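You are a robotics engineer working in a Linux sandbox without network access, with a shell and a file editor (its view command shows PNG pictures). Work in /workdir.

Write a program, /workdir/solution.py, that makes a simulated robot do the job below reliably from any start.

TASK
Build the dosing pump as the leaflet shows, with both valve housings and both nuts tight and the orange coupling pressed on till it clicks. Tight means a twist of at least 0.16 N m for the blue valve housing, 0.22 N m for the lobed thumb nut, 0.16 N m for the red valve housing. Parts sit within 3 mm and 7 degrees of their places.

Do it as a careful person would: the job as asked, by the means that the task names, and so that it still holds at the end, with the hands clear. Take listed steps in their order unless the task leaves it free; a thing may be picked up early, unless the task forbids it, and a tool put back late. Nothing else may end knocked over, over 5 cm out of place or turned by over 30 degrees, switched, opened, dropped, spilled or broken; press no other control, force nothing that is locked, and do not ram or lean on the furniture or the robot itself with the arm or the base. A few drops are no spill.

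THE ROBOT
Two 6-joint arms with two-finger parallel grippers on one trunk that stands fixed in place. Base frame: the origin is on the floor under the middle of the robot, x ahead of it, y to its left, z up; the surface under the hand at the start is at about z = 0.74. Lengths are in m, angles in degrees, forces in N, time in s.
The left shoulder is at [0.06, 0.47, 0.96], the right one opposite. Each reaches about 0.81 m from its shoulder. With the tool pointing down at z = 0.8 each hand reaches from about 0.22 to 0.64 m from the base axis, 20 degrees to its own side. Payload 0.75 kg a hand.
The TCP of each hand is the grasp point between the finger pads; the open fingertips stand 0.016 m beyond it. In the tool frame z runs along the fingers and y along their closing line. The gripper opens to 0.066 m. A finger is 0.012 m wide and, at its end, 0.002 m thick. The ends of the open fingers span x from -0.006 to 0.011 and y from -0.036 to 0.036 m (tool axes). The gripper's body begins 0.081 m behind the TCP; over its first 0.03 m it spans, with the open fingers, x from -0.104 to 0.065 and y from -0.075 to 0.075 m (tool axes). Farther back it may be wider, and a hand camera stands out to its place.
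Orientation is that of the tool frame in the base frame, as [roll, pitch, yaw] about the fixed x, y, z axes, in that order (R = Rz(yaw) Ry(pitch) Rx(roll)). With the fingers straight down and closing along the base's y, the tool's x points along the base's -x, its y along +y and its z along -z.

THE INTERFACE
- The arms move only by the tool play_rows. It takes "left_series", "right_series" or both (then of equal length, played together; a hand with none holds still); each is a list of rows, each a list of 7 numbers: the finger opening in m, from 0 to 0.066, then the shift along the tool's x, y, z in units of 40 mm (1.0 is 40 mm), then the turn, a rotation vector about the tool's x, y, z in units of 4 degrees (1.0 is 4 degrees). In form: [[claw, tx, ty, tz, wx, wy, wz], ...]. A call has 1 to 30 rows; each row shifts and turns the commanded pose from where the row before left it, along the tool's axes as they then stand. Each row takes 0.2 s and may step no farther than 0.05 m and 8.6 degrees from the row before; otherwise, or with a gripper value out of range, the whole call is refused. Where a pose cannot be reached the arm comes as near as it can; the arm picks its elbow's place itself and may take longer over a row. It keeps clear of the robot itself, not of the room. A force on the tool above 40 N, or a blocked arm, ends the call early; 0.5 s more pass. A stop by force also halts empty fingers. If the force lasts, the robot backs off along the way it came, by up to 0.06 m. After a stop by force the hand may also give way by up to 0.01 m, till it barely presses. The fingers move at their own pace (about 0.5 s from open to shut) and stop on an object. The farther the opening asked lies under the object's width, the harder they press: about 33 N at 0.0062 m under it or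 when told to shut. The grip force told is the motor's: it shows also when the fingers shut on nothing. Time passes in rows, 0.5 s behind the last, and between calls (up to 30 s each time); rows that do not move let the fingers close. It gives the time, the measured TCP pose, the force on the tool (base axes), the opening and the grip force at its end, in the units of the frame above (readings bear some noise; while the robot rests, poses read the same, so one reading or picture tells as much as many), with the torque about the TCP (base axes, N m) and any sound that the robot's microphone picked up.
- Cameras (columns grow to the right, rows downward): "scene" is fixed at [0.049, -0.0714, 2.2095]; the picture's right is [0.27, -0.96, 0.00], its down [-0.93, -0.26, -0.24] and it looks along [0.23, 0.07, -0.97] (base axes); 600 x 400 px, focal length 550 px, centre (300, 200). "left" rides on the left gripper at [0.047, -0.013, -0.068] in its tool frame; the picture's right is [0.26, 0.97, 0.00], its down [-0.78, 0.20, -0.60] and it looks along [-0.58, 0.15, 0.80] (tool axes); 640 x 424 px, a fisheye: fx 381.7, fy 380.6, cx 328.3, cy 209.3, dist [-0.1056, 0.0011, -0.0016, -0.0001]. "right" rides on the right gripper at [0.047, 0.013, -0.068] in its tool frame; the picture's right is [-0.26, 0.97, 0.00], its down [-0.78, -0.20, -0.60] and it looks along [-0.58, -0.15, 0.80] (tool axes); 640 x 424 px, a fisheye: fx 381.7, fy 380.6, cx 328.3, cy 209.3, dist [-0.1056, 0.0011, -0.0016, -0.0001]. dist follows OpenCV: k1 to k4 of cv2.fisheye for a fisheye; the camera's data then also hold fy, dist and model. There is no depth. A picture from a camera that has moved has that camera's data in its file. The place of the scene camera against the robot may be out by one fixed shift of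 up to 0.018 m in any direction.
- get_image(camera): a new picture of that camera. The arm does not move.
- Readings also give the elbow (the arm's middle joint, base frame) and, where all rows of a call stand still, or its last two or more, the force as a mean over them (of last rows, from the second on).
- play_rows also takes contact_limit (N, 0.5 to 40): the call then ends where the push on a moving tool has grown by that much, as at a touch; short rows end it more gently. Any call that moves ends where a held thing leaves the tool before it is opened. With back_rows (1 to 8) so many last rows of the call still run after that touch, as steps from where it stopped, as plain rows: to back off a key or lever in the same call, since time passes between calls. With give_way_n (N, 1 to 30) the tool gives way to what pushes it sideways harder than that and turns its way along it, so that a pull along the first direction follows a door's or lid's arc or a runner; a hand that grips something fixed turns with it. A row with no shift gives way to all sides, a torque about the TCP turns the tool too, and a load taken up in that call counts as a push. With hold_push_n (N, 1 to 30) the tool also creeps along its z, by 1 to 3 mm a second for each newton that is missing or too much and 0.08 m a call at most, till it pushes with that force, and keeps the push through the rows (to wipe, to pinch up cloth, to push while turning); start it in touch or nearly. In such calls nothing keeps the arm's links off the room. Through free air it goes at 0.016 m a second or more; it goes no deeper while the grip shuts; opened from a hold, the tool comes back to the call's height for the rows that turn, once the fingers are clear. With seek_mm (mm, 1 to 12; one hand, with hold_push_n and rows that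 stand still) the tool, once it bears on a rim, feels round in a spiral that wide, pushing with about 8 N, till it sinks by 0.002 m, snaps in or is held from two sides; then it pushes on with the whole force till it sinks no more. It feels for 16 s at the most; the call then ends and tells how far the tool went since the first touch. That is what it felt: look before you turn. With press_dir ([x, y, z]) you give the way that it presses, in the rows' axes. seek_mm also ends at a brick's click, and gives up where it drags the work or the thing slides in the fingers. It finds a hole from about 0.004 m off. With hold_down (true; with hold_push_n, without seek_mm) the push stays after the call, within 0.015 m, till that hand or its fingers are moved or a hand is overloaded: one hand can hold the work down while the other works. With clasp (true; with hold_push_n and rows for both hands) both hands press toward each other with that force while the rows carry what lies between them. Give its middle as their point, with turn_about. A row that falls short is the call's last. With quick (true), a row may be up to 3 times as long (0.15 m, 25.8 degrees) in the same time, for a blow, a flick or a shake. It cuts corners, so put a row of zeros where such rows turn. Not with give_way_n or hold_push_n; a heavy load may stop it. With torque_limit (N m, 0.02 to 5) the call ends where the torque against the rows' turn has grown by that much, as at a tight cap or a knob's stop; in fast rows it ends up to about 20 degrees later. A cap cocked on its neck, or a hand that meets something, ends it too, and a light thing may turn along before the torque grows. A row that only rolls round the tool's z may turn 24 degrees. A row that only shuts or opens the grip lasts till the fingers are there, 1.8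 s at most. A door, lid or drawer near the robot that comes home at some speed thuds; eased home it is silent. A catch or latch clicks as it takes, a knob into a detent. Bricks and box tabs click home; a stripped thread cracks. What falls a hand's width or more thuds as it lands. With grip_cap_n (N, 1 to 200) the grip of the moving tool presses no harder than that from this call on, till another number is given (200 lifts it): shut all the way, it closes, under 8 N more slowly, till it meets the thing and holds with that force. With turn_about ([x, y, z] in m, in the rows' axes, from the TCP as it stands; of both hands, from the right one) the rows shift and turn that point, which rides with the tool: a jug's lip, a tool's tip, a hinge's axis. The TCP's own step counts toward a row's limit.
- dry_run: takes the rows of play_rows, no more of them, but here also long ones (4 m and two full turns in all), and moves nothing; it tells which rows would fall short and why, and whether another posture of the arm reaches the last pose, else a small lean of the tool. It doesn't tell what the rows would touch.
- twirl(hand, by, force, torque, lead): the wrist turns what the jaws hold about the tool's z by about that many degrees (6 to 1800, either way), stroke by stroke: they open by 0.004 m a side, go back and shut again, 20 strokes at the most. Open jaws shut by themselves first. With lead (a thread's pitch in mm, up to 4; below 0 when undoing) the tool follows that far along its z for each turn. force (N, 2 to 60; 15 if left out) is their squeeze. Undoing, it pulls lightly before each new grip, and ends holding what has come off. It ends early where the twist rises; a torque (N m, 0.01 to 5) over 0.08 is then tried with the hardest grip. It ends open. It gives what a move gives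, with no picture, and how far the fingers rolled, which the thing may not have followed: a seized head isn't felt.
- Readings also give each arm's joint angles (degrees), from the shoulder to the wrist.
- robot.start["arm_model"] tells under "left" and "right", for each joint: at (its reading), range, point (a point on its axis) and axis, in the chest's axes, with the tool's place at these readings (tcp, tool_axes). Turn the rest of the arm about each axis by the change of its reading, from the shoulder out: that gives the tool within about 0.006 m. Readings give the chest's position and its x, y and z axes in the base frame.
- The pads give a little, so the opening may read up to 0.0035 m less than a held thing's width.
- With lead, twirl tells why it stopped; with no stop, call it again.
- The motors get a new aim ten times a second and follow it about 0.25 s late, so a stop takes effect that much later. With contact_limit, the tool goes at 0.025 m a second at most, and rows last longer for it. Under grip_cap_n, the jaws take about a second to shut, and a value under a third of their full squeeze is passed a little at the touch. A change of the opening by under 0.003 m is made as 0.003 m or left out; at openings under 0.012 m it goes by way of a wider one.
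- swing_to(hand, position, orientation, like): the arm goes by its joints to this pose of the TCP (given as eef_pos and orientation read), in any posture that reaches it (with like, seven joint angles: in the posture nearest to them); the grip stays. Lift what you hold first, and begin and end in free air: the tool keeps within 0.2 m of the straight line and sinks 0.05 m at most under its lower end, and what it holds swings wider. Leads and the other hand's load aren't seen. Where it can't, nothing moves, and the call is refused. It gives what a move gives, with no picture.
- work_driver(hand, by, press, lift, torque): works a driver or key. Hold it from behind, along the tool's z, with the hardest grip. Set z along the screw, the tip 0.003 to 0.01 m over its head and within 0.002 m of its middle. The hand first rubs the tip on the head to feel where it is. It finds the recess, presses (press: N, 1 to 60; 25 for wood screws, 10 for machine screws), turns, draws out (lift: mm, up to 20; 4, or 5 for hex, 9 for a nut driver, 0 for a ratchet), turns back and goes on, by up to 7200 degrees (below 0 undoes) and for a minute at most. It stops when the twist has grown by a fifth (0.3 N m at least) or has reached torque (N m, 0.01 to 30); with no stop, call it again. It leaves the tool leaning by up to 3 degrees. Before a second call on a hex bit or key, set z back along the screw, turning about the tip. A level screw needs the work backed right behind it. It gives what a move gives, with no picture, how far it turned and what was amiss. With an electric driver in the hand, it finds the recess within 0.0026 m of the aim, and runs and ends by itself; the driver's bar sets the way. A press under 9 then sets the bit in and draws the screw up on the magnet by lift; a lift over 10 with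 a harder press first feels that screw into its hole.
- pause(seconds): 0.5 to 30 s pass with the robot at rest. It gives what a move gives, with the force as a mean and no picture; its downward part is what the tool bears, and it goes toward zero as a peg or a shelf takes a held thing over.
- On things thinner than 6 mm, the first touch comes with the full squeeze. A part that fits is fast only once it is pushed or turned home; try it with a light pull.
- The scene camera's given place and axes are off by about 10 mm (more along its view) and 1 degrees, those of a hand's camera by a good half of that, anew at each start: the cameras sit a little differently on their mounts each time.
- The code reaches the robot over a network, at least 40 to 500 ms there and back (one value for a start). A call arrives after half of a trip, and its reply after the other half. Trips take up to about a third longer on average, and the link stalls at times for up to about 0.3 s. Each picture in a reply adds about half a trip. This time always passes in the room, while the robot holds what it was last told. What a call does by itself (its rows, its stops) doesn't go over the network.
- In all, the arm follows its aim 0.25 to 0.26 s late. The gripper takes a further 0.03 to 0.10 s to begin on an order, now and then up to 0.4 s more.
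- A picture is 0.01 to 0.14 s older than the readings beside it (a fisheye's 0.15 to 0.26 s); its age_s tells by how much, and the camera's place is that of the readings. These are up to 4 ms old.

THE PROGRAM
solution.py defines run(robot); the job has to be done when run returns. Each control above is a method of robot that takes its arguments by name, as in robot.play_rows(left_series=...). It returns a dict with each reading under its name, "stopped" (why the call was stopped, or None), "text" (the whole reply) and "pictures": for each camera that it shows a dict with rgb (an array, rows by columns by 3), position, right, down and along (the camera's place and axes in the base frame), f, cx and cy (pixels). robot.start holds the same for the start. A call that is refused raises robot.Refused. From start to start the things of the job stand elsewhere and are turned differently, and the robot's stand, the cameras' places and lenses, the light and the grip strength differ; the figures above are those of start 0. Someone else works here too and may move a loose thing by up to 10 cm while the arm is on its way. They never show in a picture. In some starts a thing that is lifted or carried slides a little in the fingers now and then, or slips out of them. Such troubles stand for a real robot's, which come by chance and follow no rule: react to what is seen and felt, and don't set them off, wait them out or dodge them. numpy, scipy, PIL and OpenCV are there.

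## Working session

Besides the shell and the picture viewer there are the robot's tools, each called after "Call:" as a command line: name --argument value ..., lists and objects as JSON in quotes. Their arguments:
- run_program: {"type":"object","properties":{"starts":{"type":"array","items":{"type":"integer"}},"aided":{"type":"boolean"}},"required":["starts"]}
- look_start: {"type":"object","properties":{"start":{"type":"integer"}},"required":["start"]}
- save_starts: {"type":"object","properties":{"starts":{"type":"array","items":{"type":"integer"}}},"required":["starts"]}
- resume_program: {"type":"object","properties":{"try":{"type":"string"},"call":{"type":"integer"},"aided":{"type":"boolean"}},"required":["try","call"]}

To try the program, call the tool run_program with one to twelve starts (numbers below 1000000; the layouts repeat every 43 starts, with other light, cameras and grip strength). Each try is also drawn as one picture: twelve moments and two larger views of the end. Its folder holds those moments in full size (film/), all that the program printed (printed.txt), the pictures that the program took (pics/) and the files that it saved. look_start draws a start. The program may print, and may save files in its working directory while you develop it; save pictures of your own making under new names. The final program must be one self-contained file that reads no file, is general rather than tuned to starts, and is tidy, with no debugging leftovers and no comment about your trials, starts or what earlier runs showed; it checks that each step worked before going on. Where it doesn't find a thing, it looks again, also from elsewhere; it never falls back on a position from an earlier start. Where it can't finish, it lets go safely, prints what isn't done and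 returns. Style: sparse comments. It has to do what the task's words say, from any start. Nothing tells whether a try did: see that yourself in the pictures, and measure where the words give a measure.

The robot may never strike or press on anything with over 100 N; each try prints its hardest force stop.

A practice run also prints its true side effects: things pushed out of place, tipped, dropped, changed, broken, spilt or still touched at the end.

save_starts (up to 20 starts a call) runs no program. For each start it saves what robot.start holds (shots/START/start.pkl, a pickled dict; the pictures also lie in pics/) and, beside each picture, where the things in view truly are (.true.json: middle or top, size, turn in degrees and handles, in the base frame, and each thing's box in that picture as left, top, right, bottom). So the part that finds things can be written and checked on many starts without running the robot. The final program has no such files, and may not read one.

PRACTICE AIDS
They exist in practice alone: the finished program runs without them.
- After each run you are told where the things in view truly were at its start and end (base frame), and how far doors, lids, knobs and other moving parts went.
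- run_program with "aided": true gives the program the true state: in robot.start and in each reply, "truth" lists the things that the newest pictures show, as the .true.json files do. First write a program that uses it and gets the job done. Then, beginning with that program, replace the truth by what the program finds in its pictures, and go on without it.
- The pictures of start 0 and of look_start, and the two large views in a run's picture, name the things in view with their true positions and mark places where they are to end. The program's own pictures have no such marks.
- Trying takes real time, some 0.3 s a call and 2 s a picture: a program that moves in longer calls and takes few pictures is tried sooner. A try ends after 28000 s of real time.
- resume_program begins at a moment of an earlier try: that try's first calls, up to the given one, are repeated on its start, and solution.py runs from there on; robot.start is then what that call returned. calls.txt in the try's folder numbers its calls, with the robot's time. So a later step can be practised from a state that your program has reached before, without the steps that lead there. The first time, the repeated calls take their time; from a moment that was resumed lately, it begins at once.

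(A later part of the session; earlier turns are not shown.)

```bash
cd /workdir && ls && wc -l src/* dev/* && cat src/a_geometry.py src/b_shapes.py
```

```text
dev
pics
runs
shots
solution.py
src
start0
   96 src/a_geometry.py
  135 src/b_shapes.py
  184 src/c_vision.py
  184 src/d_arm.py
   47 dev/ba0.py
   34 dev/ba1.py
   34 dev/ba2.py
   27 dev/ba3.py
   59 dev/base.py
    3 dev/build.sh
   16 dev/col.py
   22 dev/exp1.py
    5 dev/fake.py
   53 dev/fit0.py
   28 dev/geo.py
   14 dev/mont.py
  621 dev/sol.py
 1562 total
"""Builds the dosing pump. Lengths are in mm and angles in radians, except in the robot's calls."""
import cv2
import numpy as np
from scipy import ndimage
from scipy.spatial.transform import Rotation

TABLE = 740.0
DEG = np.pi / 180
UP = np.array([0.0, 0.0, 1.0])


class Trouble(Exception):
    """A step that did not work out."""


# ---------------------------------------------------------------- geometry

def frame(p=(0, 0, 0), R=np.eye(3)):
    T = np.eye(4)
    T[:3, :3], T[:3, 3] = R, p
    return T


def inv(T):
    return frame(-T[:3, :3].T @ T[:3, 3], T[:3, :3].T)


def apply(T, P):
    return np.asarray(P) @ T[:3, :3].T + T[:3, 3]


def rot_z(a):
    c, s = np.cos(a), np.sin(a)
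    return np.array([[c, -s, 0], [s, c, 0], [0, 0, 1]])


def rot_y(a):
    c, s = np.cos(a), np.sin(a)
    return np.array([[c, 0, s], [0, 1, 0], [-s, 0, c]])


def rot(v):
    return cv2.Rodrigues(np.array(v, float))[0]


def rotvec(R):
    return Rotation.from_matrix(R).as_rotvec()


def nudged(T, x):
    """T shifted by x[:3] and turned by x[3:] about its own origin, both in the outer axes."""
    return frame(T[:3, 3] + x[:3], rot(x[3:]) @ T[:3, :3])


def shifted(T, d):
    return frame(T[:3, 3] + d, T[:3, :3])


def gap(A, B):
    """The nudge that takes A to B."""
    return np.r_[B[:3, 3] - A[:3, 3], rotvec(B[:3, :3] @ A[:3, :3].T)]


def length(v):
    return np.linalg.norm(v, axis=-1)


def unit(v):
    return v / (length(v)[..., None] + 1e-12)


def cross(a, b):
    return a[..., [1, 2, 0]] * b[..., [2, 0, 1]] - a[..., [2, 0, 1]] * b[..., [1, 2, 0]]


def wrap(a):
    return (a + np.pi) % (2 * np.pi) - np.pi


def lean(T):
    return np.arccos(np.clip(T[2, 2], -1, 1))


def heading(v):
    return np.arctan2(v[1], v[0])


def pointing(azimuth, tilt):
    """Tool axes: fingers down, tilted toward the azimuth, closing level, the camera behind."""
    return rot_z(azimuth) @ rot_y(np.pi - tilt)


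def spread(shift, turn):
    return np.r_[np.ones(3) * shift, np.ones(3) * turn * DEG]


# ---------------------------------------------------------------- shapes

def ring(r, y=0.0, lobes=0.0, n=40):
    a = np.arange(n) * 2 * np.pi / n
    r = r + lobes * np.cos(5 * a)
    return np.c_[r * np.cos(a), y + r * np.sin(a)]


def oblong(x, y):
    return np.array([[x, y], [-x, y], [-x, -y], [x, -y]], float)


def at_height(poly, z):
    return np.c_[poly, np.full(len(poly), float(z))]


class Prism:
    def __init__(self, poly, z0, z1, bevel=0.3):
        self.poly, self.z0, self.z1, self.bevel = poly, z0, z1, bevel
        along = unit(np.roll(poly, -1, 0) - poly)
        self.normal = np.c_[along[:, 1], -along[:, 0]]
        self.offset = (self.normal * poly).sum(1)
        self.rim = poly - bevel * unit(self.normal + np.roll(self.normal, 1, 0))
        self.corners = np.vstack([at_height(poly, z0), at_height(poly, z1)])

    def edges(self, eye):
        front = self.normal @ eye[:2] > self.offset
        out = []
        for z, whole in ((self.z0 + self.bevel, eye[2] < self.z0), (self.z1 - self.bevel, eye[2] > self.z1)):
            p = at_height(self.rim, z)
            out.append(np.stack([p, np.roll(p, -1, 0)], 1)[front | whole])
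        limb = self.poly[front != np.roll(front, 1)]
        return out + [np.stack([at_height(limb, self.z0 + 1), at_height(limb, self.z1 - 1)], 1)]

    def hides(self, eye, P, margin):
        normal = np.vstack([at_height(self.normal, 0), UP, -UP])
        room = np.r_[self.offset, self.z1, -self.z0] + margin - P @ normal.T
        rate = (eye - P) @ normal.T
        t = room / np.where(abs(rate) < 1e-9, 1e-9, rate)
        return np.where(rate < 0, t, 0).max(1).clip(0) < np.where(rate >= 0, t, 1).min(1).clip(None, 1)


class Shape:
    """Upright prisms, with the rims of holes and other marks as closed lines."""

    def __init__(self, prisms, marks=(), ball=0.0):
        self.prisms, self.marks, self.ball = prisms, list(marks), ball
        self.corners = np.vstack([p.corners for p in prisms])
        self.height = self.corners[:, 2].max()
        self.radius = length(self.corners[:, :2]).max()

    def edges(self, eye):
        if self.ball:
            d = eye - self.ball * UP
            rim = at_height(ring(self.ball), 0) @ (rot_z(heading(d)) @ rot_y(np.arccos(unit(d)[2]))).T
            rim += self.ball * UP
            return np.stack([rim, np.roll(rim, -1, 0)], 1)
        out = [e for p in self.prisms for e in p.edges(eye)]
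        return np.vstack(out + [np.stack([m, np.roll(m, -1, 0)], 1) for m in self.marks])

    def hides(self, eye, P, margin):
        return np.any([p.hides(eye, P, margin) for p in self.prisms], 0)

    def outline(self, eye, step):
        """Points and directions along the edges that show from the eye."""
        P, along = sample(self.edges(eye), step)
        if self.ball:
            return P, along
        seen = ~self.hides(eye, P + 1.5 * unit(eye - P), -0.3)
        return P[seen], along[seen]


def sample(edges, step):
    d = edges[:, 1] - edges[:, 0]
    size = length(d)
    end = np.cumsum(size)
    s = np.arange(step / 2, end[-1], step)
    i = np.searchsorted(end, s)
    return edges[i, 1] - d[i] * ((end[i] - s) / size[i])[:, None], unit(d[i])


def turned(*steps, bore=0.0):
    """A round shape from its steps (radius, bottom, top, bevel)."""
    prisms = [Prism(ring(r), *rest) for r, *rest in steps]
    return Shape(prisms, [at_height(ring(bore), prisms[-1].z1)] if bore else [])


def label(y, half):
    return np.array([[-30.1, y + s * half, z] for s, z in ((1, 6.5), (1, 22.5), (-1, 22.5), (-1, 6.5))])


PORT_Y, ROD_Y, DECK, PORT_TOP, BOSS_TOP, ROD_TOP = 105.0, 49.0, 26.0, 38.0, 40.0, 145.0

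SHAPES = {
    'base': Shape([Prism(oblong(30, 129), 3, DECK), Prism(ring(17), DECK, BOSS_TOP)]
                  + [Prism(ring(16, s * PORT_Y), DECK, PORT_TOP) for s in (1, -1)]
                  + [Prism(ring(4, s * ROD_Y, n=16), DECK, ROD_TOP) for s in (1, -1)],
                  [at_height(ring(6), BOSS_TOP), label(PORT_Y, 18), label(-PORT_Y, 18)]),
    'seat': turned((12, 0, 16), (9.3, 16, 20)),
    'ball': Shape([Prism(ring(5), 0, 16), Prism(ring(7.7), 4, 12)], ball=7.7),
    'cage': turned((12, 0, 23), bore=5),
    'blue': turned((21, 0, 50)),
    'red': turned((21, 0, 50), (4.5, 50, 68)),
    'seal': turned((22.5, 0, 8), bore=17.5),
    'barrel': turned((21.5, 0, 74), bore=17.5),
    'piston': turned((16.5, 0, 18), (5, 18, 119), (4, 119, 131)),
    'gland': turned((16.5, 0, 7), (21.5, 7, 13), (11, 13, 34), bore=6),
    'yoke': Shape([Prism(oblong(21, 64), 0, 10)],
                  [at_height(ring(r, y), 10) for r, y in ((12, 0), (4.8, ROD_Y), (4.8, -ROD_Y))]),
    'spacer': turned((10, 0, 11), bore=5),
    'nut': Shape([Prism(ring(8), 0, 10), Prism(ring(15.5, lobes=1.5), 10, 24)]),
    'sleeve': turned((11, 0, 22), bore=6.5),
    'coupling': turned((11, 0, 14), (8, 14, 20), (11, 20, 30)),
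}

# A finger in tool axes, with y counted outward from its tip: two convex pieces, and its sharp edges.
FINGER = [np.array([[x, y, z] for z, xs, ys in piece for x in xs for y in ys], float) for piece in (
    ((16, (-1, 10), (0, 1.5)), (-42, (-26, 21), (3, 21))),
    ((-42, (-26, 21), (3, 21)), (-50, (-31, 27), (3.5, 23)), (-62, (-33, 27), (4, 25)), (-80, (-26, 20), (5, 25))))]
FINGER_EDGES = np.array([[[-1, 0, 16], [-17, 2.2, -20]], [[10, 1.5, 16], [17, 14, -20]], [[-1, 0, 16], [10, 0, 16]]], float)


def on_finger(P, side, opening):
    return (P + [0, opening / 2, 0]) * [1, side, 1]


class Body:
    def __init__(self, kind, pose):
        self.kind, self.pose, self.shape = kind, pose, SHAPES[kind]

    @property
    def middle(self):
        return apply(self.pose, self.shape.height / 2 * UP)
```

```bash
cd /workdir && cat src/c_vision.py src/d_arm.py
```

```text
# ---------------------------------------------------------------- pictures

def against_mat(rgb):
    """Log redness, blueness and brightness, each relative to the green mat near by."""
    log = np.log(cv2.GaussianBlur(rgb.astype(np.float32), (0, 0), 0.8) + 8)
    full = np.dstack([log[..., 0] - log[..., 1], log[..., 2] - log[..., 1], log[..., 1]])
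    small = full[::4, ::4]
    u, v, w = small.transpose(2, 0, 1)
    green = (u < -0.1) & (u > -0.6) & (v < 0.12) & (v > -0.4) & (w > 3.9) & (u + v < -0.2)
    if green.sum() < 50:
        return full - np.float32([-0.3, -0.07, 5.1])
    usual = np.median(small[green], 0)
    mat = cv2.erode(np.float32(green & (length(small[..., :2] - usual[:2]) < 0.07)), np.ones((3, 3)))[..., None]
    both = np.dstack([small * mat, mat])
    near, far = cv2.GaussianBlur(both, (0, 0), 5), cv2.GaussianBlur(both, (0, 0), 18)
    wide = (far[..., :3] + 1e-3 * usual) / (far[..., 3:] + 1e-3)
    local = (near[..., :3] + 0.02 * wide) / (near[..., 3:] + 0.02)
    return full - cv2.resize(np.float32(local), rgb.shape[1::-1])


def colours(rgb):
    u, v, w = against_mat(rgb).transpose(2, 0, 1)
    warm, dark = (u > 0.15) & (v < -0.2), (w < -0.85) & (abs(u - 0.2) < 0.3) & (abs(v - 0.15) < 0.3)
    return {'mat': (np.hypot(u, v) < 0.075) & (w > -0.85),
            'red': (u > 0.7) & (v > -0.3),
            'orange': warm & (u > 0.65) & (v < -0.3),
            'yellow': warm & (u <= 0.65),
            'blue': (v > 0.36) & (u < 0.08),
            'teal': (u < -0.2) & (abs(v) < 0.2),
            'dark': dark,
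            'pale': (u > 0.065) & (u < 0.5) & (v > -0.15) & (v < 0.33) & ~dark}


class View:
    """A hand camera's picture with the readings that go with it."""

    def __init__(self, arm, picture):
        self.arm, self.joints, self.opening = arm, arm.joints, arm.opening
        self.read = camera_frame(picture) @ inv(arm.mount)
        self.f = np.array([picture['f'], picture['fy']])
        self.centre = np.array([picture['cx'], picture['cy']])
        self.dist = np.r_[np.asarray(picture['dist'])[::-1], 1]
        self.rgb = picture['rgb']
        self.size = np.array(self.rgb.shape[1::-1])
        soft = cv2.GaussianBlur(self.rgb.astype(np.float32), (0, 0), 0.6)
        self.image = soft @ np.float32([[1 / 3, 1.8, 0], [1 / 3, -1.8, -1.8], [1 / 3, 0, 1.8]])
        self.colour = colours(self.rgb)
        self.settle()

    def settle(self):
        """Take over the arm's present calibration."""
        self.tool = self.arm.true_pose(self.read, self.joints)
        self.pose = self.tool @ self.arm.camera()
        self.eye = self.pose[:3, 3]
        hidden = np.zeros(self.rgb.shape[:2], np.uint8)
        for side in (1, -1):
            for piece in FINGER:
                self.paint(hidden, apply(self.tool, on_finger(piece, side, self.opening)), bent=True)
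        grow = 7 if self.arm.calibrated else 41
        self.hidden = cv2.dilate(hidden, np.ones((grow, grow), np.uint8)) > 0

    def project(self, P):
        Q = (P - self.eye) @ self.pose[:3, :3]
        r = length(Q[..., :2]) + 1e-9
        angle = np.minimum(np.arctan2(r, Q[..., 2]), 1.45)
        return Q[..., :2] * (angle * np.polyval(self.dist, angle ** 2) / r)[..., None] * self.f + self.centre

    def ground(self, uv, z):
        m = (np.asarray(uv, float) - self.centre) / self.f
        angle = bent = length(m) + 1e-9
        for _ in range(8):
            angle = bent / np.polyval(self.dist, angle ** 2)
        ray = np.concatenate([m * (np.sin(angle) / bent)[..., None], np.cos(angle)[..., None]], -1)
        ray = ray @ self.pose[:3, :3].T
        return self.eye + ray * ((z - self.eye[2]) / np.minimum(ray[..., 2], -0.05))[..., None]

    def paint(self, mask, P, origin=(0, 0), bent=False):
        if bent:
            P = (P[:, None, None] + (P[:, None] - P[:, None, None]) * np.linspace(0, 0.5, 3)[:, None]).reshape(-1, 3)
        cv2.fillConvexPoly(mask, cv2.convexHull(np.int32((self.project(P) - origin) * 8)), 1, shift=3)

    def pick(self, mask, uv):
        i = np.clip(np.round(uv).astype(int), 0, self.size - 1)
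        return mask[i[..., 1], i[..., 0]]

    def within(self, uv, border=5):
        return ((uv > border) & (uv < self.size - border)).all(-1) & (length((uv - self.centre) / self.f) < 0.88)

    def scale(self, p):
        """Millimetres per pixel at a point."""
        return length(p - self.eye) / self.f[0]

    def shows(self, P, others=()):
        uv = self.project(P)
        seen = self.within(uv) & ~self.pick(self.hidden, uv)
        for body in others:
            to = body.middle - self.eye
            near = length(cross(unit(P - self.eye), to)) < np.hypot(body.shape.radius, body.shape.height / 2) + 2
            near &= seen
            if near.any():
                back = inv(body.pose)
                eye, Q = apply(back, self.eye), apply(back, P[near])
                seen[near] = ~body.shape.hides(eye, Q + 2.5 * unit(eye - Q), 0.7)
        return seen

    def seek_edges(self, P, along, reach):
        """For each point, the normal of its line in the picture, the nearest edge on it and its strength."""
        uv = self.project(P)
        tangent = unit(self.project(P + 0.1 * along) - uv)
        normal = tangent[:, ::-1] * [1, -1]
        t = np.arange(-reach - 1.5, reach + 1.51, 0.5)
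        profile = 0
        for aside in (-0.8, 0, 0.8):
            p = np.float32((uv + aside * tangent)[:, None] + t[:, None] * normal[:, None])
            profile = profile + cv2.remap(self.image, p[..., 0], p[..., 1], cv2.INTER_LINEAR) / 3
        slope, t = length(profile[:, 4:] - profile[:, :-4]), t[3:-3]
        peak = (slope[:, 1:-1] >= slope[:, :-2]) & (slope[:, 1:-1] > slope[:, 2:])
        worth = np.sqrt(slope[:, 1:-1]) * peak * np.exp(-0.7 * (t / reach) ** 2)
        i, j = np.arange(len(P)), worth.argmax(1)
        a, b, c = slope[i, j], slope[i, j + 1], slope[i, j + 2]
        off = t[j] + np.clip(0.25 * (a - c) / np.minimum(a - 2 * b + c, -1e-6), -0.5, 0.5)
        return normal, uv + off[:, None] * normal, b * peak[i, j]


def camera_frame(picture):
    u, _, v = np.linalg.svd(np.array([picture['right'], picture['down'], picture['along']]).T)
    return frame(np.array(picture['position']) * 1000, u @ v)


class Sight:
    """The edges of one thing as found in one picture."""

    def __init__(self, view, pose, P, along, reach):
        self.view, self.expected = view, len(P)
        self.P, self.normal, self.found = P, P[:, :2], P[:, :2]
        if len(P):
            normal, found, strength = view.seek_edges(apply(pose, P), along @ pose[:3, :3].T, reach)
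            good = strength > 7
            self.P, self.normal, self.found = P[good], normal[good], found[good]
        self.weight = np.ones(len(self.P))

    @classmethod
    def of(cls, view, body, reach, others=()):
        P, along = body.shape.outline(apply(inv(body.pose), view.eye), 3 * view.scale(body.middle))
        seen = view.shows(apply(body.pose, P), [b for b in others if b is not body])
        sight = cls(view, body.pose, P[seen], along[seen], reach)
        sight.share = seen.mean() if len(P) else 0.0
        return sight

    def miss(self, pose):
        return ((self.view.project(apply(pose, self.P)) - self.found) * self.normal).sum(1)

    def reweigh(self, pose, width):
        self.weight = 1 / (1 + (self.miss(pose) / width) ** 2) ** 2

    def support(self, pose):
        return (abs(self.miss(pose)) < 1.0).sum() / max(self.expected, 1)

    def equations(self, pose):
        """Normal equations for a nudge of the thing."""
        P = apply(pose, self.P)
        uv = self.view.project(P + 0.05 * np.vstack([np.zeros(3), np.eye(3)])[:, None])
        slope = ((uv[1:] - uv[0]) * self.normal).sum(-1).T / 0.05
        J = np.hstack([slope, cross(P - pose[:3, 3], slope)])
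        weighted = J.T * self.weight
        return weighted @ J, -weighted @ ((uv[0] - self.found) * self.normal).sum(1)


def fit(views, body, doubt, others=(), reaches=(6, 3, 2), axes=np.eye(3)):
    """Moves the body onto its edges; doubt says how far it may be off along and about the axes."""
    start, turn = body.pose, np.kron(np.eye(2), axes)
    prior = turn @ np.diag(1 / doubt ** 2) @ turn.T
    for reach in reaches:
        sights = [Sight.of(view, body, reach, others) for view in views]
        for width in (reach, reach / 2, reach / 2.5):
            H, b = prior.copy(), prior @ gap(body.pose, start)
            for sight in sights:
                sight.reweigh(body.pose, width)
                dH, db = sight.equations(body.pose)
                H, b = H + dH, b + db
            body.pose = nudged(body.pose, np.linalg.solve(H, b))
    return sights


# ---------------------------------------------------------------- arms

UPPER_ARM, FOREARM, HAND = np.array([59.55, 0, 300.0]), 300.0, 200.0
JOINT_LOW = np.array([-170, -95, 20, -150, 12, -168]) * DEG
JOINT_HIGH = np.array([170, 67.5, 165, 150, 122, 168]) * DEG
FRICTION = np.array([0.17, 1.0, 0.5, 0.2, 0.28, 0.25]) * DEG
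# How far the camera's mount, the joints' zeros and the arm's foot may be off.
ARM_DOUBT = np.r_[spread(7, 0.5), np.array([0.6, 0.6, 0.6, 1.5, 1.5, 3]) * DEG, spread(5, 0.5)]
OPEN = 66.0


class Arm:
    def __init__(self, robot, name):
        self.robot, self.name = robot, name
        self.side = 1 if name == 'left' else -1
        start = robot.start
        self.shoulder = (np.array(start['arm_model'][name]['point'][1]) + start['chest position']) * 1000
        self.error, self.calibrated, self.mount = np.zeros(18), False, None
        self.lag, self.friction = np.zeros(6), FRICTION.copy()
        self.asked, self.held, self.grasp = OPEN, None, None
        self.note(start)

    def note(self, reply):
        self.reply = reply
        axes = Rotation.from_euler('xyz', reply[self.name + '_orientation'], degrees=True).as_matrix()
        self.read = frame(np.array(reply[self.name + '_eef_pos']) * 1000, axes)
        signs = np.array([-self.side, 1, 1, -self.side, 1, -self.side])
        self.joints = np.array(reply[self.name + '_joint angles'])[[0, 1, 3, 4, 5, 6]] * signs * DEG
        fine = self.motor_joints(self.read)
        if fine is not None and abs(fine - self.joints).max() < 0.3 * DEG:
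            self.joints = fine
        self.opening = reply[self.name + '_grip_width'] * 1000
        self.force = np.array(reply[self.name + '_wrist_force'])
        return reply

    @property
    def pose(self):
        return self.true_pose(self.read, self.joints)

    # Kinematics: motor_ is what the readings say, true_ has the calibration applied.

    def chain(self, q):
        turret = rot_z(q[0])
        forearm = turret @ rot_y(q[1] + q[2])
        rolled = forearm @ rot_z(q[3])
        tool = rolled @ rot_y(q[4]) @ rot_z(q[5])
        elbow = self.shoulder + turret @ rot_y(q[1]) @ UPPER_ARM
        wrist = elbow + FOREARM * forearm[:, 2]
        points = np.array([self.shoulder, self.shoulder, elbow, wrist, wrist, wrist])
        axes = np.array([UP, turret[:, 1], turret[:, 1], forearm[:, 2], rolled[:, 1], tool[:, 2]])
        return frame(wrist + HAND * tool[:, 2], tool), points, axes

    def motor_pose(self, q):
        return self.chain(q)[0]

    def motor_joints(self, T):
        w = T[:3, 3] - HAND * T[:3, 2] - self.shoulder
        upper, kink = length(UPPER_ARM), np.arctan2(UPPER_ARM[0], UPPER_ARM[2])
        c = (w @ w - upper ** 2 - FOREARM ** 2) / (2 * upper * FOREARM)
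        if abs(c) > 1:
            return None
        bend = np.arccos(c)
        lift = np.arctan2(length(w[:2]), w[2]) - np.arctan2(FOREARM * np.sin(bend), upper + FOREARM * c)
        M = (rot_z(heading(w)) @ rot_y(lift + bend)).T @ T[:3, :3]
        return np.array([heading(w), lift - kink, bend + kink, heading(M[:, 2]), lean(M), np.arctan2(M[2, 1], -M[2, 0])])

    def jacobian(self, q, point):
        _, points, axes = self.chain(q)
        return np.hstack([cross(axes, point - points), axes]).T

    def foot(self):
        return nudged(frame(self.shoulder), self.error[12:]) @ frame(-self.shoulder)

    def camera(self):
        return nudged(self.mount, self.error[:6])

    def true_at(self, q):
        return self.foot() @ self.motor_pose(q + self.error[6:12])

    def true_pose(self, read, q):
        return self.true_at(q) @ inv(self.motor_pose(q)) @ read

    def solve(self, T):
        """The joint readings at which the tool truly is at T, or None."""
        q = self.motor_joints(inv(self.foot()) @ T)
        if q is None:
            return None
        q = q - self.error[6:12]
        return q if (q > JOINT_LOW).all() and (q < JOINT_HIGH).all() else None

    # Motion. A joint moves only once its command leads it by its friction; lag is that lead.

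    def play(self, poses, **options):
        """Takes the command through these motor poses, the first being where it stands."""
        rows = []
        for A, B in zip(poses, poses[1:]):
            step = inv(A) @ B
            rows.append([self.asked / 1000, *(step[:3, 3] / 40).tolist(), *(rotvec(step[:3, :3]) / DEG / 4).tolist()])
        for i in range(0, len(rows), 30):
            self.note(self.robot.play_rows(**{self.name + '_series': rows[i:i + 30]}, **options))
            if self.reply['stopped']:
                self.lag = np.zeros(6)
                return False
        return True

    def drive(self, path, speed=40.0, rest=0, **options):
        """Runs through these joint readings, speed mm a row at the most."""
        start, command, poses = self.joints, self.joints + self.lag, []
        poses.append(self.motor_pose(command))
        lag, last = self.lag, start
        for q in path:
            move = q - last
            lag = np.where(abs(move) > 0.012 * DEG, np.sign(move) * self.band(q), lag)
            travel = length(np.diff([self.motor_pose(last + move * s)[:3, 3] for s in np.linspace(0, 1, 5)], axis=0))
            rows = int(max(4 * travel.max() / speed, 0)) + 1
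            while True:
                part = [self.motor_pose(command + (q + lag - command) * (i + 1) / rows) for i in range(rows)]
                steps = np.array([gap(A, B) for A, B in zip(poses[-1:] + part, part)])
                excess = max(length(steps[:, :3]).max() / 49, length(steps[:, 3:]).max() / (8.4 * DEG))
                if excess <= 1:
                    break
                rows = int(rows * excess) + 1
            poses += part
            command, last = q + lag, q
        if not self.play(poses + poses[-1:] * rest, **options):
            return False
        self.lag = lag
        return True

    def band(self, q):
        reach = length((self.motor_pose(q)[:3, 3] - self.shoulder)[:2])
        return self.friction * np.r_[1, np.clip(0.25 + reach / 620, 0.6, 1.25), 1, 1, 1, 1]

    def correct(self, miss, point):
        """One small move by miss, a nudge of the point that rides with the tool."""
        J = self.jacobian(self.joints, point)
        care = np.r_[1, 1, 0.6, np.ones(3) * 0.5 / DEG]
        effort = np.full(6, 0.1 / DEG)
        for _ in range(2):
            A = J * care[:, None]
            move = np.linalg.solve(A.T @ A + np.diag(effort ** 2), A.T @ (miss * care))
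            effort = np.where(move * self.lag < 0, 5 * self.friction / DEG, 0.1) / DEG
        move[abs(move) * length(A.T) < 0.12] = 0
        before, turning = self.joints, move * self.lag < 0
        self.drive([before + move], rest=1)
        short = (move - (self.joints - before)) * np.sign(move)
        stuck = turning & (abs(self.joints - before) < 0.3 * abs(move))
        self.friction = np.clip(self.friction + turning * 0.3 * np.clip(short, -0.3 * FRICTION, 0.3 * FRICTION)
                                + stuck * 0.05 * FRICTION, 0.5 * FRICTION, 1.6 * FRICTION)

    def settle(self, goal, tolerance=0.4, point=(0, 0, 0), tries=6):
        """Works the tool onto the goal, minding most the point given in its axes."""
        for attempt in range(tries + 1):
            here = self.pose
            miss = np.r_[apply(goal, point) - apply(here, point), gap(here, goal)[3:]]
            if length(miss[:2]) < tolerance and abs(miss[2]) < 2 * tolerance and length(miss[3:]) < 1.2 * DEG:
                return True
            if attempt < tries:
                self.correct(miss, apply(here, point))
        return False

    def grip(self, opening, rows=1, **options):
        self.asked = float(np.clip(opening, 0, OPEN))
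        self.play([np.eye(4)] * (rows + 1), **options)

    def look(self):
        picture = self.robot.get_image(camera=self.name)['pictures'][self.name]
        if self.mount is None:
            self.mount = inv(self.read) @ camera_frame(picture)
        return View(self, picture)

    def home(self):
        return np.array([self.side * 15, -18, 112, 0, 86, 0]) * DEG

    def survey_poses(self):
        """Views over this arm's half of the bench, with the wrist turned many ways."""
        for x, y, z, azimuth, tilt, roll in (
                (250, 520, 975, 20, -12, 0), (430, 520, 975, -35, 0, 15), (500, 330, 975, 10, 12, -15),
                (450, 170, 975, -25, 15, 12), (390, 60, 965, -60, 5, -10), (270, 90, 975, 5, -12, 0),
                (300, 190, 975, -100, -5, 15), (330, 330, 975, -70, -15, -15), (400, 230, 965, 55, -5, 10)):
            axes = pointing(self.side * azimuth * DEG, tilt * DEG) @ rot([self.side * roll * DEG, 0, 0])
            yield frame((x, self.side * y, z), axes)
```

```bash
cd /workdir && cat dev/exp1.py dev/fake.py dev/build.sh dev/mont.py dev/ba3.py; ls runs runs/007_start0 start0 start0/pics; head -c 2500 runs/007_start0/log.txt
```

```text
import pickle,time
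def run(robot):
    arms=[Arm(robot,n) for n in ('left','right')]
    for a in arms: a.drive([a.home()])
    rec=[]; f=open('log.txt','w')
    for a in arms:
        for k,T in enumerate(a.survey_poses()):
            a.drive([a.solve(T)],rest=2)
            if k==0: a.note(robot.pause(seconds=1))
            im=robot.get_image(camera=a.name)
            rec.append((a.name,{k:v for k,v in a.reply.items() if k!='pictures'},im['pictures'][a.name],im.get('truth')))
        rng=np.random.default_rng(0)
        T=frame((420,a.side*40,930),pointing(-a.side*0.8,0.3)); a.drive([a.solve(shifted(T,[0,0,30])),a.solve(T)])
        for k in range(6):
            G=shifted(T,rng.normal(size=3)*2); out=[]
            for i in range(8):
                out.append(gap(a.pose,G)[:3].round(1))
                if a.settle(G,tries=0): break
                a.settle(G,tries=1)
            print(a.name,len(out)-1,*out,(gap(a.pose,G)[3:]/DEG).round(1),(a.friction/DEG).round(2),file=f)
        a.drive([a.home()])
    pickle.dump((robot.start,rec),open('survey.pkl','wb'))
import sys,pickle; sys.path.insert(0,'/workdir/dev')
from sol import *
np.set_printoptions(precision=2,suppress=True,linewidth=200)
class Fake:
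    def __init__(s,start): s.start=start
#!/bin/bash
# usage: build.sh [extra files...]
cd /workdir; cat src/*.py "$@" > /tmp/built.py && python3 -m py_compile /tmp/built.py && cp /tmp/built.py solution.py && cp /tmp/built.py dev/sol.py
import sys,glob
from PIL import Image, ImageDraw
def mont(files,out,cols=3,scale=1.0,rot=False):
    ims=[Image.open(f).convert('RGB') for f in files]
    if rot: ims=[i.rotate(180) for i in ims]
    ims=[i.resize((int(i.width*scale),int(i.height*scale)),Image.LANCZOS) for i in ims]
    w=max(i.width for i in ims);h=max(i.height for i in ims)
    W=Image.new('RGB',(w*cols,h*((len(ims)+cols-1)//cols)))
    for k,(m,f) in enumerate(zip(ims,files)):
        ImageDraw.Draw(m).text((3,3),f.split('/')[-1],fill=(255,255,0))
        W.paste(m,(k%cols*w,k//cols*h))
    W.save(out)
if __name__=='__main__':
    mont(sys.argv[4:],'/tmp/a.png',int(sys.argv[1]),float(sys.argv[2]),sys.argv[3]=='r')
import sys; sys.path.insert(0,'dev')
from ba2 import *
def model(run,terms=['mount','off','sag','base'],show=False):
    B,res,g=pickle.load(open(f'runs/{run}/ba1.pkl','rb')); X={}
    for h in ('right','left'):
        E=[e for e in res if e['h']==h]
        Ds=[design(e,terms) for e in E]; Ws=[np.linalg.inv(np.linalg.inv(e['H'])*0.5+np.diag([.3]*3+[.05]*3)**2) for e in E]
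        k=np.ones(len(E))
        for _ in range(4):
            H=sum(a*D.T@W@D for (D,S),W,a in zip(Ds,Ws,k))+np.diag(Ds[0][1]**-2); x=np.linalg.solve(H,sum(a*D.T@W@e['x'] for (D,S),W,e,a in zip(Ds,Ws,E,k)))
            chi=np.array([(e['x']-D@x)@W@(e['x']-D@x)/6 for (D,S),e,W in zip(Ds,E,Ws)]); k=1/(1+chi/3)
        X[h]=x
        if show: print(h,np.median(chi).round(2),x.round(2),'\n   sd',np.sqrt(np.diag(np.linalg.inv(H))).round(2))
    def cam(e):
        c0=Cam(e['pic']); return moved(c0,design(dict(h=e['h'],q=qread(e['r'],e['h']),c0=c0),terms)[0]@X[e['h']])
    return cam,{e['k']:moved(e['c0'],e['x']) for e in res},X
if __name__=='__main__':
    for run in ('005_start0','005_start43'): model(run,show=True)
    cam,_,_=model('005_start0')
    L=pickle.load(open('runs/004_start0/log.pkl','rb'))
    # orthophotos on the plane of the base top
    out=[]
    for i,z in [(1,0.764),(2,0.764),(4,0.764),(5,0.764),(11,0.764),(12,0.764)]:
        c=cam(L[i]); X,Y=np.meshgrid(0.50-np.arange(340)*0.0005,0.14-np.arange(660)*0.0005,indexing='ij')
        uv=c.proj(np.dstack([X,Y,X*0+z])).astype(np.float32); im=cv2.remap(L[i]['pic']['rgb'],uv[...,0],uv[...,1],cv2.INTER_CUBIC)
        im[::40,::2]=255; im[::2,::40]=255; out.append(im)
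    cv2.imwrite('/tmp/a.png',np.vstack([np.hstack(out[i:i+2]) for i in (0,2,4)])[...,::-1])
runs:
002_start0
003_start0
004_start0
005_start0
005_start43
006_start0
007_start0
007_start1
007_start10
007_start11
007_start2
007_start3
007_start4
007_start5
007_start6
007_start7
007_start8
007_start9

runs/007_start0:
calls.txt
film
film.png
log.txt
pics
printed.txt
solution.py
survey.pkl

start0:
pics

start0/pics:
000_left.json
000_left.png
000_right.json
000_right.png
000_scene.json
000_scene.png
left 7 [-0.3 -1.8  4.1] [-0.   0.   1.4] [-1.8  0.7 -1.1] [ 2.9 -0.9  1.3] [-0.8 -0.3 -0.8] [ 0.1  0.5 -0.9] [ 2.  -0.6  2.2] [ 0.2 -1.4  2. ] [ 0.9  0.7 -0.2] [0.12 1.03 0.47 0.14 0.23 0.25]
left 7 [-1.9  1.8 -3.9] [ 0.4 -0.8  1.2] [-2.5  1.7 -4.5] [ 4.  -2.7  3.7] [-1.8  1.5 -1.9] [ 1.3 -1.4  1.6] [-2.7  1.5 -4.8] [ 1.5 -0.5  4.7] [ 0.6  0.7 -0.2] [0.14 1.02 0.25 0.11 0.25 0.25]
left 7 [ 3.3  3.4 -0.2] [-0.9 -0.7 -1.1] [ 0.  -1.   0.9] [-0.5  0.1  0.9] [ 0.4 -0.1 -3.6] [ 0.7 -1.   2.1] [-0.8  0.5 -0.3] [ 0.7  1.  -2.3] [ 1.2  1.1 -0.5] [0.14 1.06 0.28 0.13 0.16 0.25]
left 7 [-6.7 -3.8  0.1] [ 1.5 -0.1 -0.1] [ 0.2  0.3 -0.8] [ 0.3 -0.7  6.2] [-1.2  1.9 -1.4] [ 0.4 -0.4 -1.2] [-0.  -1.3  0.6] [-1.3  0.6  2.1] [ 1.   0.8 -0. ] [0.14 1.   0.25 0.1  0.17 0.25]
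left 6 [-0.9  0.4 -6.1] [-0.4  0.6 -0.2] [ 0.6 -0.7  2.6] [ 0.6 -0.4 -2. ] [ 0.1  0.5 -1.3] [ 0.6 -0.5  0.9] [ 0.1 -0.1  0.4] [ 0.3  0.1 -0. ] [0.15 0.93 0.29 0.14 0.15 0.25]
left 7 [ 3.3 -0.8  2.3] [-0.7 -0.4  0.3] [-0.9 -0.4  0.2] [0.8 0.6 0.4] [-0.4 -0.4  0.2] [1.1 1.2 0.6] [-1.2 -0.5  0.5] [0.2 0.7 0.6] [-0.1  0.1 -0.1] [0.14 0.93 0.29 0.19 0.15 0.25]
right 7 [-0.3  2.6  4.4] [-0.4 -1.1  1.4] [0.4 1.  2.5] [-0.2 -0.8 -1.6] [0.2 0.4 0.2] [ 0.1 -1.2 -1.7] [ 0.6 -0.8 -1.2] [-0.4  1.7  5.3] [0.3 0.3 0.4] [0.18 1.03 0.4  0.17 0.2  0.25]
right 7 [-0.1 -1.4 -1.2] [1.3 1.2 3.3] [-1.5 -2.3 -2.8] [-1.2  0.9 -1.3] [ 0.  -0.4  1. ] [1.1 0.8 1.5] [-0.5 -1.  -3.1] [-0.6  0.3 -1.6] [ 0.6 -0.2  0.4] [0.14 1.04 0.45 0.13 0.14 0.25]
right 7 [ 5.1  2.9 -0.4] [-0.3 -0.  -0.7] [-0.7 -0.5  0.6] [-0.8  0.4  0.2] [ 0.8 -0.3 -0. ] [-0.4 -0.2 -0.7] [-0.7 -0.3 -0.8] [-0.6  0.8  0.6] [0.5 0.1 0.5] [0.14 1.03 0.5  0.16 0.14 0.25]
right 5 [-4.8 -3.3  1.6] [0.6 1.  2.8] [1.1 0.6 1.6] [ 0.2 -1.1 -1.9] [-1.7  0.5 -1.4] [-0.2  0.1 -0.4] [-0.2  0.1  0.2] [0.15 1.03 0.45 0.16 0.17 0.25]
right 7 [-2.4  0.9 -3. ] [ 0.2 -0.7 -1.8] [0.3 0.3 1.4] [-1.2 -0.7 -2. ] [0.8 0.6 1.2] [0.9 0.3 0.2] [-0.6  0.8 -0.7] [-1.2  0.7  0.4] [-0.   0.4 -0.2] [0.14 1.03 0.34 0.15 0.14 0.25]
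right 7 [ 4.  -0.2  2.2] [ 0.3 -0.9 -0.7] [ 0.9  0.8 -0.6] [-1.1 -0.5  1.5] [-0.2  1.6  2.4] [-0.7 -0.4 -1.4] [-0.2 -1.6 -1.9] [-0.8  3.6  3.3] [-1.1  0.7 -0.1] [0.17 1.06 0.38 0.1  0.2  0.25]
```

View /workdir/start0/pics/000_scene.png

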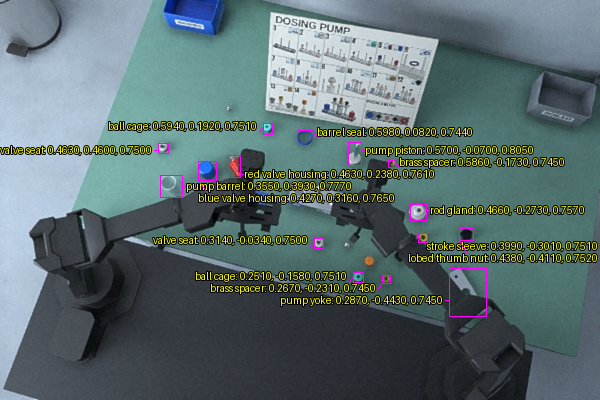

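```bash
cd /workdir && ls runs/007_start1/pics | head -50; python3 dev/mont.py 4 0.62 r $(ls runs/007_start1/pics/*.png | grep -v scene | tail -18 | head -16); python3 - <<'E'
import pickle
s,rec=pickle.load(open('/workdir/runs/007_start1/survey.pkl','rb'))
print(s.keys()); print(rec[0][1].keys()); print(rec[0][2].keys()); print(rec[0][3])
E
```

```text
000_left.json
000_left.png
000_right.json
000_right.png
000_scene.json
000_scene.png
006_left.json
006_left.png
009_left.json
009_left.png
011_left.json
011_left.png
014_left.json
014_left.png
016_left.json
016_left.png
019_left.json
019_left.png
021_left.json
021_left.png
024_left.json
024_left.png
026_left.json
026_left.png
085_right.json
085_right.png
088_right.json
088_right.png
090_right.json
090_right.png
093_right.json
093_right.png
095_right.json
095_right.png
098_right.json
098_right.png
100_right.json
100_right.png
103_right.json
103_right.png
105_right.json
105_right.png
dict_keys(['stopped', 'text', 't', 'left_eef_pos', 'left_orientation', 'left_wrist_force', 'left_moment', 'left_grip_width', 'left_gripper_force', 'left_joint angles', 'left_elbow', 'right_eef_pos', 'right_orientation', 'right_wrist_force', 'right_moment', 'right_grip_width', 'right_gripper_force', 'right_joint angles', 'right_elbow', 'chest position', 'chest axes', 'truth', 'pictures', 'arm_model'])
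dict_keys(['stopped', 'text', 't', 'left_eef_pos', 'left_orientation', 'left_wrist_force', 'left_mean force', 'left_moment', 'left_grip_width', 'left_gripper_force', 'left_joint angles', 'left_elbow', 'right_eef_pos', 'right_orientation', 'right_wrist_force', 'right_mean force', 'right_moment', 'right_grip_width', 'right_gripper_force', 'right_joint angles', 'right_elbow', 'chest position', 'chest axes', 'truth'])
dict_keys(['position', 'right', 'down', 'along', 'f', 'cx', 'cy', 'fy', 'dist', 'model', 'age_s', 'rgb'])
[{'name': 'valve seat', 'centre': [0.372, 0.05, 0.75], 'size': [0.024, 0.024, 0.02], 'yaw': 124.0, 'tilt': 0, 'foot_top_z': [0.74, 0.76]}, {'name': 'valve ball', 'centre': [0.414, 0.029, 0.748], 'size': [0.016, 0.016, 0.016], 'yaw': -39.0, 'tilt': 0, 'foot_top_z': [0.74, 0.756]}, {'name': 'ball cage', 'centre': [0.606, 0.263, 0.751], 'size': [0.024, 0.024, 0.023], 'yaw': 167.0, 'tilt': 0, 'foot_top_z': [0.74, 0.763]}, {'name': 'brass spacer', 'centre': [0.645, -0.379, 0.745], 'size': [0.02, 0.02, 0.011], 'yaw': 78.0, 'tilt': 0, 'foot_top_z': [0.74, 0.751]}, {'name': 'valve seat', 'centre': [0.573, 0.216, 0.75], 'size': [0.024, 0.024, 0.02], 'yaw': -41.0, 'tilt': 0, 'foot_top_z': [0.74, 0.76]}, {'name': 'valve ball', 'centre': [0.457, -0.149, 0.748], 'size': [0.016, 0.016, 0.016], 'yaw': 124.0, 'tilt': 0, 'foot_top_z': [0.74, 0.756]}, {'name': 'ball cage', 'centre': [0.436, 0.394, 0.751], 'size': [0.024, 0.024, 0.023], 'yaw': -157.0, 'tilt': 0, 'foot_top_z': [0.74, 0.763]}, {'name': 'brass spacer', 'centre': [0.738, -0.239, 0.745], 'size': [0.02, 0.02, 0.011], 'yaw': 10.0, 'tilt': 0, 'foot_top_z': [0.74, 0.751]}, {'name': 'barrel seal', 'centre': [0.417, 0.178, 0.744], 'size': [0.045, 0.045, 0.008], 'yaw': -96.0, 'tilt': 0, 'foot_top_z': [0.74, 0.748]}, {'name':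 'pump barrel', 'centre': [0.501, 0.431, 0.777], 'size': [0.043, 0.043, 0.074], 'yaw': -26.0, 'tilt': 0, 'foot_top_z': [0.74, 0.814]}, {'name': 'pump piston', 'centre': [0.395, -0.085, 0.805], 'size': [0.033, 0.033, 0.131], 'yaw': 70.0, 'tilt': 0, 'foot_top_z': [0.74, 0.871]}, {'name': 'rod gland', 'centre': [0.56, -0.319, 0.757], 'size': [0.043, 0.043, 0.034], 'yaw': 170.0, 'tilt': 0, 'foot_top_z': [0.74, 0.774]}, {'name': 'pump yoke', 'centre': [0.384, -0.293, 0.745], 'size': [0.128, 0.042, 0.01], 'yaw': 83.0, 'tilt': 0, 'foot_top_z': [0.74, 0.75]}, {'name': 'stroke sleeve', 'centre': [0.639, 0.056, 0.751], 'size': [0.022, 0.022, 0.022], 'yaw': 72.0, 'tilt': 0, 'foot_top_z': [0.74, 0.762]}, {'name': 'blue valve housing', 'centre': [0.636, 0.366, 0.765], 'size': [0.042, 0.042, 0.05], 'yaw': 16.0, 'tilt': 0, 'foot_top_z': [0.74, 0.79]}, {'name': 'lobed thumb nut', 'centre': [0.475, -0.314, 0.752], 'size': [0.034, 0.034, 0.024], 'yaw': -163.0, 'tilt': 0, 'foot_top_z': [0.74, 0.764]}]
```

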